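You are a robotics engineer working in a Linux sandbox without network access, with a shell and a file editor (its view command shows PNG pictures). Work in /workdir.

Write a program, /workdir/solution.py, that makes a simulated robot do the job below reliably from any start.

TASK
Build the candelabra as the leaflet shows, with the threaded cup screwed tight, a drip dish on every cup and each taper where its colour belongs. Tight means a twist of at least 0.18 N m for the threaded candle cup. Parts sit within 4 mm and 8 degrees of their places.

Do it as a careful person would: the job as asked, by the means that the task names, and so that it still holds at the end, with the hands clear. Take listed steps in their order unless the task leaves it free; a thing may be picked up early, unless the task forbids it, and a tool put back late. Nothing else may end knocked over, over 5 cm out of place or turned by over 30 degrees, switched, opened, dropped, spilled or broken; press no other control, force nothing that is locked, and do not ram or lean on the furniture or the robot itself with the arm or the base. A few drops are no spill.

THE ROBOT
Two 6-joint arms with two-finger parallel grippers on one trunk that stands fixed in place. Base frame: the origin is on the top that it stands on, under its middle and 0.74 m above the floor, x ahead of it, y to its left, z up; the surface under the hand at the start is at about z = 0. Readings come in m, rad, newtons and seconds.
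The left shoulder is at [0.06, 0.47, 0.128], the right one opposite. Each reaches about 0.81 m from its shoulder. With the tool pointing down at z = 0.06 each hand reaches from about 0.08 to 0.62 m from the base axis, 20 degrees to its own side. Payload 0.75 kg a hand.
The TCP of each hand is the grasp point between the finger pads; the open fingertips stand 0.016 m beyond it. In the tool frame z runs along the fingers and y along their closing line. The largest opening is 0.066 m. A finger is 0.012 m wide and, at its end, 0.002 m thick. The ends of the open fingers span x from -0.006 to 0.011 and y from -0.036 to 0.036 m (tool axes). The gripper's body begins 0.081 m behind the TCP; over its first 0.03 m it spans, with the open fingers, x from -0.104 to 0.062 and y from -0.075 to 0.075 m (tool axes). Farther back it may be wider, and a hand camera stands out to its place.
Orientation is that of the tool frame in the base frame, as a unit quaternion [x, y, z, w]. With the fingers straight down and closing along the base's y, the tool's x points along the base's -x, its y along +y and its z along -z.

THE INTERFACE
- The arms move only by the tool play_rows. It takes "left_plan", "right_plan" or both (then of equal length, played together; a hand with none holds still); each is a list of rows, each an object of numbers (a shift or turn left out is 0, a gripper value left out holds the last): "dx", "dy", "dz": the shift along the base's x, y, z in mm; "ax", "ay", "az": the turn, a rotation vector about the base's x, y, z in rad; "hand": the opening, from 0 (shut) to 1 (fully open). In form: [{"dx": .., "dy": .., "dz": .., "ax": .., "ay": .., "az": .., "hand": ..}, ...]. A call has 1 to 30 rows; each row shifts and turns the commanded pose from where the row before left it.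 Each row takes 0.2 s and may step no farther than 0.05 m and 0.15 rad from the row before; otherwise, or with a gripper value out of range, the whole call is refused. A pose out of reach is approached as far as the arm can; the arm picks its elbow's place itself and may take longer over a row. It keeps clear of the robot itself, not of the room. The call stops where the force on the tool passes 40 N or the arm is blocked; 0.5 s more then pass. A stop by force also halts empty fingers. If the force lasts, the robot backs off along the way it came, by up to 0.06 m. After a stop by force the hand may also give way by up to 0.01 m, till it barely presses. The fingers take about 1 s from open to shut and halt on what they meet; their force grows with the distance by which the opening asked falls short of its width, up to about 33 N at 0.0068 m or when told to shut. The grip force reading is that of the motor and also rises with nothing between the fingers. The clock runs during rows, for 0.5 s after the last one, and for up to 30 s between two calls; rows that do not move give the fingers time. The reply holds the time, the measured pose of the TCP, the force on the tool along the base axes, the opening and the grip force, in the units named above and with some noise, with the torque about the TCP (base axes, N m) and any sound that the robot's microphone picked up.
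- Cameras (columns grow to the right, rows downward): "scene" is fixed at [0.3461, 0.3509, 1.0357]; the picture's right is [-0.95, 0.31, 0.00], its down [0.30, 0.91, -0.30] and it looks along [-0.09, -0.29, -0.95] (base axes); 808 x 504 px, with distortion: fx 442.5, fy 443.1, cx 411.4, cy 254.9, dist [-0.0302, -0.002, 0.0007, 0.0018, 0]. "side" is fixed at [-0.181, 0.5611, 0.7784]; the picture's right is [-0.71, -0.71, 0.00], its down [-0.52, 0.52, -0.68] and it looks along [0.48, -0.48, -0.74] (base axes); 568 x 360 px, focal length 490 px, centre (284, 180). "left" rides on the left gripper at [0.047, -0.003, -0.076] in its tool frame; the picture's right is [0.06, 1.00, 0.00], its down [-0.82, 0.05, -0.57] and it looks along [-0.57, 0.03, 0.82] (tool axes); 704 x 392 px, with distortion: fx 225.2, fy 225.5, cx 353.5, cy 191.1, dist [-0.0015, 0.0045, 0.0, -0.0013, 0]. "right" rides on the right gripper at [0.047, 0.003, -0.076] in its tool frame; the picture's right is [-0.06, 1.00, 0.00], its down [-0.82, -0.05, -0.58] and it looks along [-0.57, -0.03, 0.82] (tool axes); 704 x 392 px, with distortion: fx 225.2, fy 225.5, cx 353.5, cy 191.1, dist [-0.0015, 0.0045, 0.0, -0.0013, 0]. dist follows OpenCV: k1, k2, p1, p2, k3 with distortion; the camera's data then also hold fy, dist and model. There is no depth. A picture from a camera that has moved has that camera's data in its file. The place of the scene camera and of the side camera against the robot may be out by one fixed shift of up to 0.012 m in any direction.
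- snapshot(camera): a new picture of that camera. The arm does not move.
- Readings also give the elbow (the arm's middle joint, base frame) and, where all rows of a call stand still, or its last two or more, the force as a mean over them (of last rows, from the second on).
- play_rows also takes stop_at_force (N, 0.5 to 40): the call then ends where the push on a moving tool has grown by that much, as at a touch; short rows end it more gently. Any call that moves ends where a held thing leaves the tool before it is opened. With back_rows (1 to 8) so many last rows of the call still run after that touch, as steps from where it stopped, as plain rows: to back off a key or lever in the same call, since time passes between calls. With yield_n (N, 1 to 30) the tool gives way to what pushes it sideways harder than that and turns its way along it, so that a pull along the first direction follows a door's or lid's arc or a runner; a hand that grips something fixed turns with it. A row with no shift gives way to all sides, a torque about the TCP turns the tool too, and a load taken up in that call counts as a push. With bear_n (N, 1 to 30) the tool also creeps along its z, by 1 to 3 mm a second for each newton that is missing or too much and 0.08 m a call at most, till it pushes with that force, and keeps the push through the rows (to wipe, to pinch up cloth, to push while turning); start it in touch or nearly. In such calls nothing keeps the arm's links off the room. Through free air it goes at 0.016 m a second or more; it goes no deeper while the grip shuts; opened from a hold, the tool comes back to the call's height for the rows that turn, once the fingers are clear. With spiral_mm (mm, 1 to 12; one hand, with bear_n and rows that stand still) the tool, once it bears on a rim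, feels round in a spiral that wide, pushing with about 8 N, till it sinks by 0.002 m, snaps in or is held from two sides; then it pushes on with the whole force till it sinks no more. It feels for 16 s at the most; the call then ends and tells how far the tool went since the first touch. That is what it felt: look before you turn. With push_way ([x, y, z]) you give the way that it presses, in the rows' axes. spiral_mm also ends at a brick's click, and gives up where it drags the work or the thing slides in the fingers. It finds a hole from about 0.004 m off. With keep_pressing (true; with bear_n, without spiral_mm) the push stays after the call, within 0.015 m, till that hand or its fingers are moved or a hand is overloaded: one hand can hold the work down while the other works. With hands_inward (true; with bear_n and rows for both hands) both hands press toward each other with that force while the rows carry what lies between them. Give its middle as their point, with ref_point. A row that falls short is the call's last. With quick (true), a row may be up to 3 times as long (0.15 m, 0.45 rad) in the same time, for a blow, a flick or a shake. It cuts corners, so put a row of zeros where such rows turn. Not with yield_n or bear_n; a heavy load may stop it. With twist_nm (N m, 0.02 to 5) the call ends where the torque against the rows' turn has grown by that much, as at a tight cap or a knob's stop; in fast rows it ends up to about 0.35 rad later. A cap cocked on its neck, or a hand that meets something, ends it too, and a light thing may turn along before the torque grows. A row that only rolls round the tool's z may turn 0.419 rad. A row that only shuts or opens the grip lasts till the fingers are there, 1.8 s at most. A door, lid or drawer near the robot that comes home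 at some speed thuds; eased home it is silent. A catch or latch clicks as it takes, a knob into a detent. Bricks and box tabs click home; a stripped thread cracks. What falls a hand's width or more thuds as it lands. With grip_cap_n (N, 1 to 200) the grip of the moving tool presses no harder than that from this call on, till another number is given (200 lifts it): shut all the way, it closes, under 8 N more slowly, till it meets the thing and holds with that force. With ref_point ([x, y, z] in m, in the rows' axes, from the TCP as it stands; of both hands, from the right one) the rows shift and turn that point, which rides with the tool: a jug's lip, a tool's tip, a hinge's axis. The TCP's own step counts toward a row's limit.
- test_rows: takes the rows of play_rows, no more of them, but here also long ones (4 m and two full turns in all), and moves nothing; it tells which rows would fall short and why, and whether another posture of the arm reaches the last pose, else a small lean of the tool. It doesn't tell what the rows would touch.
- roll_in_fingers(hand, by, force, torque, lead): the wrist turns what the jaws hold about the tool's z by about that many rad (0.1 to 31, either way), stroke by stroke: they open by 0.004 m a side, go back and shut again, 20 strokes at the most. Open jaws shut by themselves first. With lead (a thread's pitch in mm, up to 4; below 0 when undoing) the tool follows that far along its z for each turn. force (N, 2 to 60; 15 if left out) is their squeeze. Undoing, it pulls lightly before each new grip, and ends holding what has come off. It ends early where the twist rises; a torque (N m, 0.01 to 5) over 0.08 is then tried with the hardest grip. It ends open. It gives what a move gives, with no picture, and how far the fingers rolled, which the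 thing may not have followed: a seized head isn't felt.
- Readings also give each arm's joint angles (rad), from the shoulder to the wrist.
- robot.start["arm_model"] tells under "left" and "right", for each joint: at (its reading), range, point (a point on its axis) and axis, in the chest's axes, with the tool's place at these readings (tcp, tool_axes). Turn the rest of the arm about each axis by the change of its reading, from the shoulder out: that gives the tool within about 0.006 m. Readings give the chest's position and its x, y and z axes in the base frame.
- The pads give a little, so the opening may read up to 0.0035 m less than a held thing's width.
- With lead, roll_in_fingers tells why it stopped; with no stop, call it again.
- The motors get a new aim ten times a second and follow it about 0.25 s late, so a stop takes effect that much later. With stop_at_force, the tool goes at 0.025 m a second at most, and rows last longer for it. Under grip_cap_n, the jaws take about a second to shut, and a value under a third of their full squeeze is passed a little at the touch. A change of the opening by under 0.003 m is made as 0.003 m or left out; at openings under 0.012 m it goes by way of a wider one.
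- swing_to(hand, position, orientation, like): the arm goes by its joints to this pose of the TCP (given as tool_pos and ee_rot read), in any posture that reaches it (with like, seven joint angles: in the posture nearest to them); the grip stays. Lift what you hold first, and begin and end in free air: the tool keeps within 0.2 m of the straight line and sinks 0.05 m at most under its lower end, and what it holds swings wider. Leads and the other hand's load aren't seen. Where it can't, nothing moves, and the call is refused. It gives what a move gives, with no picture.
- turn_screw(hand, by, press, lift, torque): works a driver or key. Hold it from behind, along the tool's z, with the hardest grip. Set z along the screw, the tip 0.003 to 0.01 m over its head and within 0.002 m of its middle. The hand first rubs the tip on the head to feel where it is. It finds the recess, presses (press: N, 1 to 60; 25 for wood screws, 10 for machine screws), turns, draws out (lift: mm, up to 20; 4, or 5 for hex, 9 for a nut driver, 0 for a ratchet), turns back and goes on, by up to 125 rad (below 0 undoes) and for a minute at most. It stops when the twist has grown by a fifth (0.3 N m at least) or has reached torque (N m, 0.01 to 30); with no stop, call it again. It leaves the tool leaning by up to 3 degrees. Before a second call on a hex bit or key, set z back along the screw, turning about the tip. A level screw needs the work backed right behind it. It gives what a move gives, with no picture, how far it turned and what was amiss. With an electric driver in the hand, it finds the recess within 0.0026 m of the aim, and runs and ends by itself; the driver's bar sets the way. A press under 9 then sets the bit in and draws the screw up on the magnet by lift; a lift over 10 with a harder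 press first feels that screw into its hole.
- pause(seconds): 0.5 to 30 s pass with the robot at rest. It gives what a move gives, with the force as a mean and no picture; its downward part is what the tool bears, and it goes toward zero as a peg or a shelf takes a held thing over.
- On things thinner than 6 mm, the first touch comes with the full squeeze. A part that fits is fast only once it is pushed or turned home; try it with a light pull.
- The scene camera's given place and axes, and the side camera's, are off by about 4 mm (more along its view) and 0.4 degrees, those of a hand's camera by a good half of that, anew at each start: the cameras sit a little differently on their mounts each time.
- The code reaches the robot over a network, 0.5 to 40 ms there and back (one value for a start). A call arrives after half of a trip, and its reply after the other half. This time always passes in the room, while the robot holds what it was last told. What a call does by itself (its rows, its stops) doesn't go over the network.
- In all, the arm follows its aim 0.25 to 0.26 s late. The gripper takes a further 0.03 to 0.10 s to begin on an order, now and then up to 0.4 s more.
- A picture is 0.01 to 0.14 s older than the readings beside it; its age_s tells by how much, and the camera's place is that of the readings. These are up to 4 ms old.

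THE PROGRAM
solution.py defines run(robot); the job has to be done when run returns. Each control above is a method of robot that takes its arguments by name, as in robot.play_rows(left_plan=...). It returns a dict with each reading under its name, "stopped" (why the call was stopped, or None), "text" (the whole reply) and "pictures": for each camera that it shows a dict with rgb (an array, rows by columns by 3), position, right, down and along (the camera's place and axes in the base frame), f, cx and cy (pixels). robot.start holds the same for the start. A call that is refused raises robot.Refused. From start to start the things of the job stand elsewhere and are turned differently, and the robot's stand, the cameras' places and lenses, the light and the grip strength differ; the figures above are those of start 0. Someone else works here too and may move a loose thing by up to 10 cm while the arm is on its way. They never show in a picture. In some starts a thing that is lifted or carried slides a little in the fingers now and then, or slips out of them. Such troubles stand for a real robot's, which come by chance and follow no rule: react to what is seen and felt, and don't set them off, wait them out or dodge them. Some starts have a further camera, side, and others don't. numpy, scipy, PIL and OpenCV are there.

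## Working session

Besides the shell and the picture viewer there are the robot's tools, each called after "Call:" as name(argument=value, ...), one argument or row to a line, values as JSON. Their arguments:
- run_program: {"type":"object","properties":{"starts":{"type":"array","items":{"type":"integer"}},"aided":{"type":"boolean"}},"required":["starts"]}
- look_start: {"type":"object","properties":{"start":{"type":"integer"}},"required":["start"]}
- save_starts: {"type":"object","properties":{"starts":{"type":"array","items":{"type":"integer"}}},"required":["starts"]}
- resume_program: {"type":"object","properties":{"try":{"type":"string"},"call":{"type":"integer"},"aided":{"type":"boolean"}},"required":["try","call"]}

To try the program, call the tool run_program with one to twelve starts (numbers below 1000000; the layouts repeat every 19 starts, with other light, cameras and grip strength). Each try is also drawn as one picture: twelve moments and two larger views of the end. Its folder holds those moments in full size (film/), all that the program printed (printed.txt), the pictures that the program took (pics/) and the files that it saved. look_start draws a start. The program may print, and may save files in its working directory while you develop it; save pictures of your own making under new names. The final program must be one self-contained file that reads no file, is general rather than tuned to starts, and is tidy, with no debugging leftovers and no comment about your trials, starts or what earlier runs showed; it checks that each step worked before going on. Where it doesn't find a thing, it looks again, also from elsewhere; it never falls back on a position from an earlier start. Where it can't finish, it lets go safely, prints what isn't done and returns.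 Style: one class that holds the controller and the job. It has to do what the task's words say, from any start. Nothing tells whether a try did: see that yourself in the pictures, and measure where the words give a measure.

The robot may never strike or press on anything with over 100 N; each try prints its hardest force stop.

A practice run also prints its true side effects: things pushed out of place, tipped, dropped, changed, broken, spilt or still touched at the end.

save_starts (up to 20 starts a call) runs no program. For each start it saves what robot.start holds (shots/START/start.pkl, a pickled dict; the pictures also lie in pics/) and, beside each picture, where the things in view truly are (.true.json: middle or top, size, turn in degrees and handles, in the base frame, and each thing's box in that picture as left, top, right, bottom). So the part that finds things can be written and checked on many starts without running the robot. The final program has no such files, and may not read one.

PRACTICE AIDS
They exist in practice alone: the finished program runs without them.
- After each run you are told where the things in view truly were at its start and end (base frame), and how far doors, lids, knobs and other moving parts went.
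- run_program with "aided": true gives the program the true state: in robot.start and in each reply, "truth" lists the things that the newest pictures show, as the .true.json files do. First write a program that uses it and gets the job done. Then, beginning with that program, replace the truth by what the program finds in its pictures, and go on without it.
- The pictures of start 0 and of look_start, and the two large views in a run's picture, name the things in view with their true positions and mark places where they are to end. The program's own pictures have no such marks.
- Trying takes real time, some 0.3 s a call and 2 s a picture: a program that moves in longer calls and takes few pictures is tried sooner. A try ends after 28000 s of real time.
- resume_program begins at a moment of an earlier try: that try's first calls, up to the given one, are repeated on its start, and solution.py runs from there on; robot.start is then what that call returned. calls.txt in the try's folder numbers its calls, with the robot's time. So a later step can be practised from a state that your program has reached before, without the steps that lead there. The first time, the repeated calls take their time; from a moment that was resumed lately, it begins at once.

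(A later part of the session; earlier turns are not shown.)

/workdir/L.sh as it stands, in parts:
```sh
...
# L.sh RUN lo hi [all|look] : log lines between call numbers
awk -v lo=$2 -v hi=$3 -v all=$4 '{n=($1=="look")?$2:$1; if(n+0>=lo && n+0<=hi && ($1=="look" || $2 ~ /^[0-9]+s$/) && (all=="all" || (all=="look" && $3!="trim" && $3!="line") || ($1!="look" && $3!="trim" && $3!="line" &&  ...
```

Call:
run_program(
  starts=[2,3,6,12],
  aided=true,
)

```text
start 2: the program ran to its end; ended at 1215 s after 743 calls; force stops 1, the hardest at 48 N; side effects: none; picture: runs/030_start2/film.png
truly, at the start (base frame, m): candelabra foot middle [0.279, 0.058, 0.085], turned 9.0 degrees; long candelabra arm middle [0.303, 0.345, 0.023], turned -4.0 degrees; china bead middle [0.118, 0.264, 0.012], turned -80.0 degrees; short candelabra arm middle [0.411, 0.15, 0.023], turned -92.0 degrees; china collar middle [0.321, 0.477, 0.005], turned -28.0 degrees; drip dish middle [0.333, 0.229, 0.006], turned 40.0 degrees; blue taper middle [0.419, -0.035, 0.068], turned -4.0 degrees; drip dish middle [0.049, -0.13, 0.006], turned 162.0 degrees; blue taper middle [0.407, -0.191, 0.068], turned -4.0 degrees; drip dish middle [0.251, -0.178, 0.006], turned -34.0 degrees; pink taper middle [0.403, -0.243, 0.068], turned -4.0 degrees; drip dish middle [0.249, -0.307, 0.006], turned 11.0 degrees; pink taper middle [0.415, -0.087, 0.068], turned -4.0 degrees; drip dish middle [0.153, -0.081, 0.006], turned 87.0 degrees; cream taper middle [0.411, -0.139, 0.068], turned -4.0 degrees; threaded candle cup middle [0.163, 0.175, 0.019], turned -165.0 degrees
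truly, at the end (base frame, m): candelabra foot middle [0.27, 0.061, 0.085], turned 0.0 degrees; long candelabra arm middle [0.27, 0.061, 0.111], turned 180.0 degrees; china bead middle [0.271, 0.061, 0.118], turned -19.0 degrees; short candelabra arm middle [0.27, 0.061, 0.153], turned -90.0 degrees; china collar middle [0.27, 0.061, 0.153], turned -156.0 degrees; drip dish middle [0.38, 0.06, 0.114], turned 61.0 degrees; blue taper middle [0.16, 0.061, 0.172], turned -65.0 degrees; drip dish middle [0.27, 0.061, 0.183], turned 91.0 degrees; blue taper middle [0.381, 0.06, 0.172], turned 54.0 degrees; drip dish middle [0.16, 0.06, 0.113], turned -54.0 degrees; pink taper middle [0.27, -0.019, 0.214], turned 65.0 degrees; drip dish middle [0.27, -0.019, 0.155], turned -39.0 degrees; pink taper middle [0.27, 0.141, 0.214], turned 12.0 degrees; drip dish middle [0.271, 0.141, 0.155], turned 135.0 degrees; cream taper middle [0.27, 0.061, 0.242], turned 87.0 degrees; threaded candle cup middle [0.27, 0.061, 0.181], turned 32.0 degrees
Trouble: the collar isn't where it was.
Trouble: the left arm was stopped on its way.
Trouble: the fingers missed the cup.
Trouble: the foot isn't where it was.

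start 3: the program ran to its end; ended at 1342 s after 880 calls; force stops 0; side effects: none; picture: runs/030_start3/film.png
truly, at the start (base frame, m): candelabra foot middle [0.297, 0.002, 0.085], turned 3.0 degrees; long candelabra arm middle [0.179, 0.248, 0.023], turned 90.0 degrees; china bead middle [0.28, 0.169, 0.012], turned 37.0 degrees; short candelabra arm middle [0.285, 0.327, 0.023], turned 58.0 degrees; china collar middle [0.421, 0.433, 0.005], turned 78.0 degrees; drip dish middle [0.48, 0.027, 0.006], turned 74.0 degrees; blue taper middle [0.42, -0.071, 0.068], turned 0.0 degrees; drip dish middle [0.312, -0.201, 0.006], turned -159.0 degrees; blue taper middle [0.42, -0.227, 0.068], turned 0.0 degrees; drip dish middle [0.594, -0.148, 0.006], turned -112.0 degrees; pink taper middle [0.42, -0.279, 0.068], turned 0.0 degrees; drip dish middle [0.143, -0.089, 0.006], turned -4.0 degrees; pink taper middle [0.42, -0.123, 0.068], turned 0.0 degrees; drip dish middle [0.508, -0.122, 0.006], turned 144.0 degrees; cream taper middle [0.42, -0.175, 0.068], turned 0.0 degrees; threaded candle cup middle [0.412, 0.289, 0.019], turned 72.0 degrees
truly, at the end (base frame, m): candelabra foot middle [0.283, 0.038, 0.085], turned 5.0 degrees; long candelabra arm middle [0.282, 0.038, 0.111], turned 96.0 degrees; china bead middle [0.283, 0.038, 0.118], turned 51.0 degrees; short candelabra arm middle [0.283, 0.038, 0.153], turned 4.0 degrees; china collar middle [0.283, 0.037, 0.153], turned 62.0 degrees; drip dish middle [0.273, 0.147, 0.114], turned 42.0 degrees; blue taper middle [0.176, -0.122, 0.06], turned 100.0 degrees; drip dish middle [0.294, -0.071, 0.114], turned -123.0 degrees; blue taper middle [0.518, -0.049, 0.009], turned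 -7.0 degrees; drip dish middle [0.363, 0.043, 0.155], turned -111.0 degrees; pink taper middle [0.362, 0.044, 0.214], turned 97.0 degrees; drip dish middle [0.203, 0.032, 0.155], turned -51.0 degrees; pink taper middle [0.462, 0.034, 0.06], turned -32.0 degrees; drip dish middle [0.283, 0.037, 0.183], turned 113.0 degrees; cream taper middle [0.283, 0.038, 0.242], turned 56.0 degrees; threaded candle cup middle [0.283, 0.038, 0.181], turned 18.0 degrees
Trouble: the dish isn't where it was.
Trouble: the foot isn't where it was.
Trouble: the taper isn't where it was.
Trouble: the foot isn't where it was.
Trouble: the taper doesn't go into its place.
Trouble: the foot isn't where it was.
Trouble: the right arm has no free way.
most recent call last):
  File "solution.py", line 1771, in run
    else: b=Dev(TAP);MAIN(b)
                     ~~~~^^^
  File "solution.py", line 1786, in MAIN
    def MAIN(b): guard(b);b.build()
                          ~~~~~~~^^
  File "solution.py", line 1726, in build
    self.work()
    ~~~~~~~~~^^
  File "solution.py", line 1716, in work
    self.tried(self.advance)
    ~~~~~~~~~~^^^^^^^^^^^^^^
  File "solution.py", line 1783, in tried
    if s.ntrouble>=7: raise SystemError('too much trouble')
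                      ^^^^^^^^^^^^^^^^^^^^^^^^^^^^^^^^^^^^^
SystemError: too much trouble

start 6: the program ran to its end; ended at 389 s after 230 calls; force stops 0; side effects: none; picture: runs/030_start6/film.png
truly, at the start (base frame, m): candelabra foot middle [0.314, -0.048, 0.085], turned 111.0 degrees; long candelabra arm middle [0.157, 0.255, 0.023], turned 60.0 degrees; china bead middle [0.457, 0.31, 0.012], turned 95.0 degrees; short candelabra arm middle [0.307, 0.213, 0.023], turned -104.0 degrees; china collar middle [0.441, 0.143, 0.005], turned 114.0 degrees; drip dish middle [0.312, -0.315, 0.006], turned -106.0 degrees; blue taper middle [0.448, -0.176, 0.068], turned 3.0 degrees; drip dish middle [0.162, -0.063, 0.006], turned 113.0 degrees; blue taper middle [0.456, -0.332, 0.068], turned 3.0 degrees; drip dish middle [0.424, -0.468, 0.006], turned 160.0 degrees; pink taper middle [0.458, -0.384, 0.068], turned 3.0 degrees; drip dish middle [0.227, -0.249, 0.006], turned -62.0 degrees; pink taper middle [0.45, -0.228, 0.068], turned 3.0 degrees; drip dish middle [0.475, -0.102, 0.006], turned -177.0 degrees; cream taper middle [0.453, -0.28, 0.068], turned 3.0 degrees; threaded candle cup middle [0.396, 0.227, 0.019], turned 99.0 degrees
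truly, at the end (base frame, m): candelabra foot middle [0.315, -0.046, 0.085], turned 112.0 degrees; long candelabra arm middle [0.315, -0.046, 0.111], turned 112.0 degrees; china bead middle [0.314, -0.045, 0.118], turned 106.0 degrees; short candelabra arm middle [0.314, -0.045, 0.153], turned -157.0 degrees; china collar middle [0.314, -0.045, 0.153], turned 96.0 degrees; drip dish middle [0.312, -0.315, 0.006], turned -106.0 degrees; blue taper middle [0.448, -0.176, 0.068], turned 3.0 degrees; drip dish middle [0.162, -0.063, 0.006], turned 113.0 degrees; blue taper middle [0.456, -0.332, 0.068], turned 3.0 degrees; drip dish middle [0.424, -0.468, 0.006], turned 160.0 degrees; pink taper middle [0.458, -0.384, 0.068], turned 3.0 degrees; drip dish middle [0.227, -0.249, 0.006], turned -62.0 degrees; pink taper middle [0.45, -0.228, 0.068], turned 3.0 degrees; drip dish middle [0.475, -0.102, 0.006], turned -177.0 degrees; cream taper middle [0.453, -0.28, 0.068], turned 3.0 degrees; threaded candle cup middle [0.179, 0.142, 0.023], turned 21.0 degrees
Trouble: the cup isn't where it was.
Trouble: the cup isn't where it was.
Trouble: the cup isn't where it was.
Trouble: no cup can be brought to its place.
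Trouble: no cup can be brought to its place.
Trouble: no cup can be brought to its place.
Trouble: no cup can be brought to its place.
most recent call last):
  File "solution.py", line 1771, in run
    else: b=Dev(TAP);MAIN(b)
                     ~~~~^^^
  File "solution.py", line 1786, in MAIN
    def MAIN(b): guard(b);b.build()
                          ~~~~~~~^^
  File "solution.py", line 1726, in build
    self.work()
    ~~~~~~~~~^^
  File "solution.py", line 1716, in work
    self.tried(self.advance)
    ~~~~~~~~~~^^^^^^^^^^^^^^
  File "solution.py", line 1783, in tried
    if s.ntrouble>=7: raise SystemError('too much trouble')
                      ^^^^^^^^^^^^^^^^^^^^^^^^^^^^^^^^^^^^^
SystemError: too much trouble

start 12: the program ran to its end; ended at 1777 s after 1351 calls; force stops 0; side effects: candelabra taper is still touched; picture: runs/030_start12/film.png
truly, at the start (base frame, m): candelabra foot middle [0.366, 0.061, 0.085], turned 13.0 degrees; long candelabra arm middle [0.249, 0.325, 0.023], turned -92.0 degrees; china bead middle [0.416, 0.382, 0.012], turned 119.0 degrees; short candelabra arm middle [0.327, 0.294, 0.023], turned -90.0 degrees; china collar middle [0.449, 0.21, 0.005], turned -178.0 degrees; drip dish middle [0.093, 0.011, 0.006], turned 78.0 degrees; blue taper middle [0.42, -0.071, 0.068], turned 0.0 degrees; drip dish middle [0.521, -0.065, 0.006], turned 108.0 degrees; blue taper middle [0.42, -0.227, 0.068], turned 0.0 degrees; drip dish middle [0.224, -0.161, 0.006], turned 119.0 degrees; pink taper middle [0.42, -0.279, 0.068], turned 0.0 degrees; drip dish middle [0.276, -0.259, 0.006], turned -84.0 degrees; pink taper middle [0.42, -0.123, 0.068], turned 0.0 degrees; drip dish middle [0.633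, -0.189, 0.006], turned 132.0 degrees; cream taper middle [0.42, -0.175, 0.068], turned 0.0 degrees; threaded candle cup middle [0.097, 0.232, 0.019], turned 130.0 degrees
truly, at the end (base frame, m): candelabra foot middle [0.366, 0.062, 0.085], turned 12.0 degrees; long candelabra arm middle [0.366, 0.062, 0.111], turned -169.0 degrees; china bead middle [0.366, 0.062, 0.118], turned 52.0 degrees; short candelabra arm middle [0.366, 0.062, 0.153], turned -78.0 degrees; china collar middle [0.366, 0.062, 0.153], turned 154.0 degrees; drip dish middle [0.349, 0.139, 0.155], turned -159.0 degrees; blue taper middle [0.261, 0.054, 0.237], turned 42.0 degrees; drip dish middle [0.384, -0.017, 0.155], turned 68.0 degrees; blue taper middle [0.473, 0.083, 0.172], turned -134.0 degrees; drip dish middle [0.473, 0.082, 0.114], turned 158.0 degrees; pink taper middle [0.282, -0.078, 0.06], turned 0.0 degrees; drip dish middle [0.366, 0.06, 0.183], turned -132.0 degrees; pink taper middle [0.42, -0.123, 0.068], turned 0.0 degrees; drip dish middle [0.258, 0.04, 0.113], turned -158.0 degrees; cream taper middle [0.366, 0.061, 0.242], turned 53.0 degrees; threaded candle cup middle [0.366, 0.062, 0.181], turned 161.0 degrees
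Trouble: the taper isn't where it was.
Trouble: the foot isn't where it was.
Trouble: the foot isn't where it was.
Trouble: the taper doesn't go into its place.
Trouble: the taper doesn't go into its place.
Trouble: the taper doesn't go into its place.
Trouble: the right arm was stopped on its way.
most recent call last):
  File "solution.py", line 1771, in run
    else: b=Dev(TAP);MAIN(b)
                     ~~~~^^^
  File "solution.py", line 1786, in MAIN
    def MAIN(b): guard(b);b.build()
                          ~~~~~~~^^
  File "solution.py", line 1726, in build
    self.work()
    ~~~~~~~~~^^
  File "solution.py", line 1716, in work
    self.tried(self.advance)
    ~~~~~~~~~~^^^^^^^^^^^^^^
  File "solution.py", line 1783, in tried
    if s.ntrouble>=7: raise SystemError('too much trouble')
                      ^^^^^^^^^^^^^^^^^^^^^^^^^^^^^^^^^^^^^
SystemError: too much trouble
```

View /workdir/runs/030_start2/film.png

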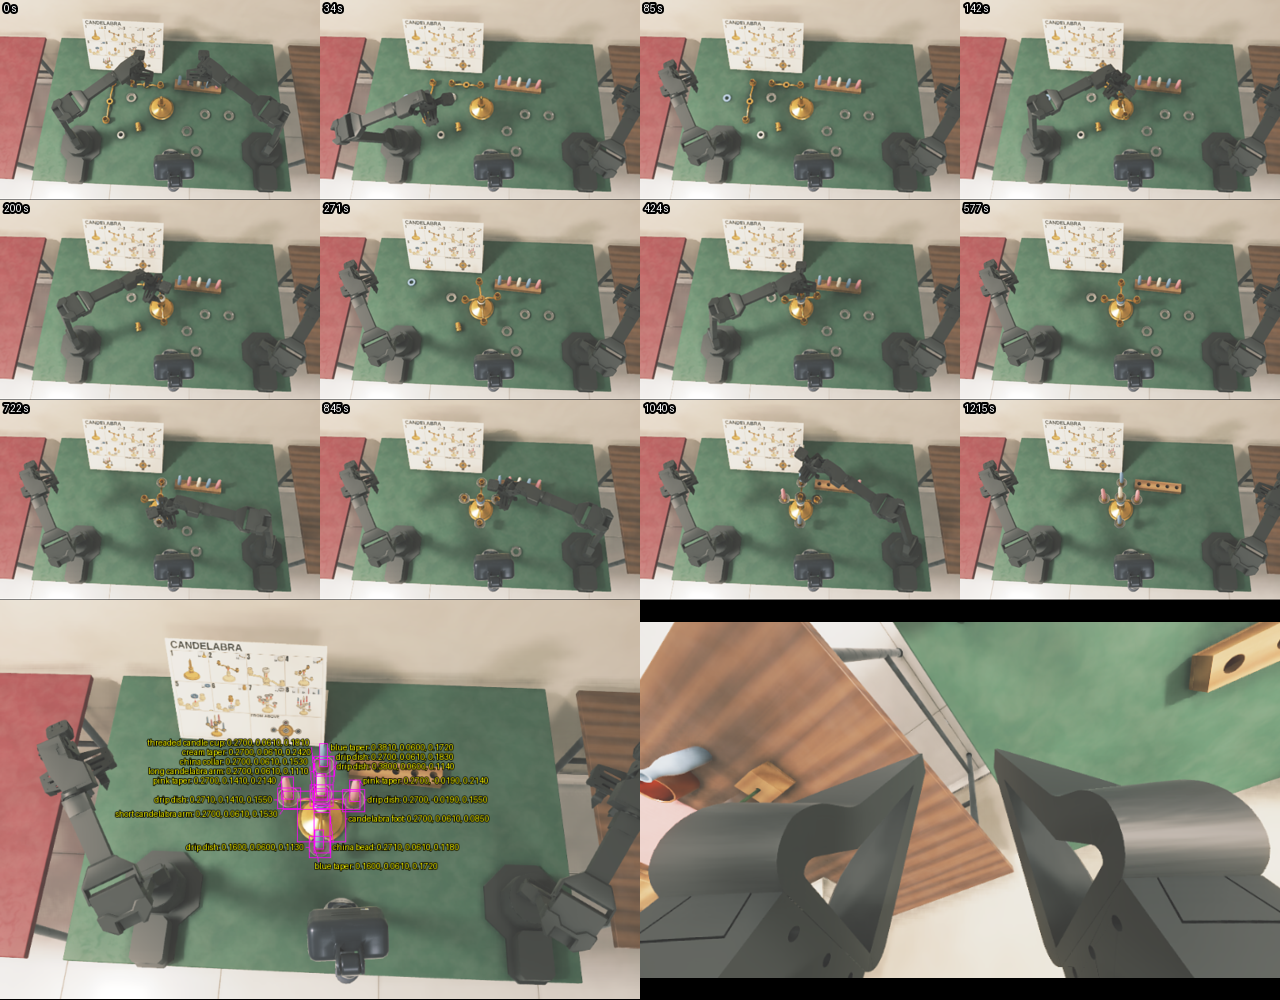

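```bash
cd /workdir; cp -r src src_030; cat > S.sh <<'E'
#!/bin/bash
# S.sh RUN : compact summary
python - "$@" <<'P'
import sys,glob,re
for run in sys.argv[1:]:
  for d in sorted(glob.glob('/workdir/runs/%s*'%run)):
    out=[];n=0
    for l in open(d+'/log.txt'):
        w=l.split()
        if len(w)<3: continue
        if w[2]=='leg': out.append('%s:%s/%s%s'%(w[0],w[3][:3],w[-4][0],w[-1].split('.')[0])+('x'+w[-3] if w[-3]!='1' else ''))
        elif w[2]=='lowered': out[-1]+='.'
        elif w[2]=='stroke': out[-1]+='s'
        elif w[2]=='TROUBLE': out.append('!!%s[%s]'%(w[0],' '.join(w[3:]).replace('the ','')[:26]))
        elif w[2]=='accept' and 'twist' not in l and 'torque' not in l: out.append('<%s stop>'%w[0])
        elif w[2]=='real': out.append(' '.join(w[1:]))
    print(d[14:],' '.join(out))
P
E
chmod +x S.sh; ./S.sh 030
```

```text
030_start12 23:lon/l14. 67:bea/l15. 97:sho/l14. 126:col/l15. 154:cup/l43x2 171:cup/l0.sssssss 247:dis/l27. 286:dis/r27. 314:dis/l27. 342:dis/r26. 374:dis/r39. 406:tap/r52 !!410[taper isn't where it was] 418:tap/r52 !!431[foot isn't where it was] 456:tap/r52 !!468[foot isn't where it was] 493:tap/r40. 522:tap/l26.............. !!755[taper doesn't go into its ]... 825:tap/r26.............. !!1101[taper doesn't go into its ].............. !!1349[taper doesn't go into its ] <1351 stop> !!1351[right arm was stopped on i] 1777s real 3373 cpu 154
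030_start2 27:lon/l14. 73:bea/l26. 108:sho/l14. 140:col/l15 !!145[collar isn't where it was] 149:col/l15. 173:cup/l43x2 <180 stop> !!180[left arm was stopped on it] 181:cup/l43x2 204:cup/l0.sss !!260[fingers missed cup]sss <297 stop>s !!302[foot isn't where it was]ss 339:dis/l15. 364:dis/r26. 402:dis/l27. 442:dis/r26. 479:dis/r40. 516:tap/l39. 554:tap/l26. 589:tap/r39. 637:tap/r40. 672:tap/r26. 1214s real 1959 cpu 118
030_start3 42:lon/l15. 85:bea/l46. 119:sho/l15. 156:col/l15. 181:cup/l45x2 201:cup/l0.sssssss 275:dis/l15. 309:dis/r14. 350:dis/r27. 386:dis/r27. 415:dis/r26 !!420[dish isn't where it was] 428:dis/r27. 461:tap/r46 !!474[foot isn't where it was] !!491[taper isn't where it was] 495:tap/r39 !!505[foot isn't where it was] 522:tap/l40.............. !!769[taper doesn't go into its ] !!772[foot isn't where it was] 791:tap/r39.. 859:tap/r26. 880:tap/l26 !!880[right arm has no free way] 1342s real 2275 cpu 137
030_start6 24:lon/l26.. 90:bea/l26. 131:sho/l27. 162:col/l27. 191:cup/l45x3 208:cup/r26x2 !!212[cup isn't where it was] 216:cup/l45x3 !!219[cup isn't where it was] 220:cup/r27x2 !!225[cup isn't where it was] !!230[no cup can be brought to i] !!230[no cup can be brought to i] !!230[no cup can be brought to i] !!230[no cup can be brought to i] 388s real 635 cpu 83
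```

```bash
cd /workdir && ls && wc -l src/*.py && cat build.sh S.sh L.sh m29.py
```

```text
L.sh
P.sh
S.sh
a1.py
a10.py
a11.py
a12.py
a13.py
a14.py
a15.py
a16.py
a17.py
a18.py
a19.py
a2.py
a20.py
a21.py
a22.py
a23.py
a24.py
a25.py
a26.py
a27.py
a28.py
a29.py
a3.py
a30.py
a31.py
a4.py
a40.py
a41.py
a42.py
a43.py
a44.py
a45.py
a46.py
a47.py
a48.py
a49.py
a5.py
a6.py
a7.py
a8.py
a9.py
all.py
armres.npy
ba.pkl
ba.py
ba0.pkl
base.py
build.sh
col.pkl
dims.json
dims0.json
dv.py
e1.py
e2.py
e3.py
e4.py
e6.py
e7.py
e8.py
e_1.py
e_2.py
e_3.py
e_4.py
e_5.py
ed.py
fing.py
k0.py
kin.py
leaf.pkl
lg.py
m1.py
m2.py
m20.py
m21.py
m22.py
m23.py
m24.py
m25.py
m26.py
m27.py
m28.py
m29.py
m3.py
m4.py
models.py
mont.py
pics
plot.py
runs
selfd.pkl
sh1.py
shots
solution.py
src
src_030
src_ctx3
src_ctx4
src_ctx5
start0
t1.py
truth.py
v
vis.py
z1.py
z2.py
   46 src/dev.py
  174 src/p1.py
  269 src/p2.py
  172 src/p3.py
  271 src/p4.py
  324 src/p5.py
  521 src/p6.py
 1777 total
#!/bin/bash
cd /workdir; if [ "$1" = final ]; then cat src/p?.py > solution.py; else cat src/p?.py src/dev.py $1 > solution.py; fi; python -c "import ast;ast.parse(open('solution.py').read())"
#!/bin/bash
# S.sh RUN : compact summary
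python - "$@" <<'P'
import sys,glob,re
for run in sys.argv[1:]:
  for d in sorted(glob.glob('/workdir/runs/%s*'%run)):
    out=[];n=0
    for l in open(d+'/log.txt'):
        w=l.split()
        if len(w)<3: continue
        if w[2]=='leg': out.append('%s:%s/%s%s'%(w[0],w[3][:3],w[-4][0],w[-1].split('.')[0])+('x'+w[-3] if w[-3]!='1' else ''))
        elif w[2]=='lowered': out[-1]+='.'
        elif w[2]=='stroke': out[-1]+='s'
        elif w[2]=='TROUBLE': out.append('!!%s[%s]'%(w[0],' '.join(w[3:]).replace('the ','')[:26]))
        elif w[2]=='accept' and 'twist' not in l and 'torque' not in l: out.append('<%s stop>'%w[0])
        elif w[2]=='real': out.append(' '.join(w[1:]))
    print(d[14:],' '.join(out))
P
#!/bin/bash
# L.sh RUN lo hi [all|look] : log lines between call numbers
awk -v lo=$2 -v hi=$3 -v all=$4 '{n=($1=="look")?$2:$1; if(n+0>=lo && n+0<=hi && ($1=="look" || $2 ~ /^[0-9]+s$/) && (all=="all" || (all=="look" && $3!="trim" && $3!="line") || ($1!="look" && $3!="trim" && $3!="line" && $3!="CHK"))) print}' /workdir/runs/$1*/log.txt | sed 's/  */ /g' | cut -c1-170
def guard(b):
    import builtins
    t=b.__class__.tried
    def tried(s,a):
        ok=t(s,a);s.ntrouble=getattr(s,'ntrouble',0)+(not ok)
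        if s.ntrouble>=7: raise SystemError('too much trouble')
        return ok
    b.__class__.tried=tried
def MAIN(b): guard(b);b.build()
```

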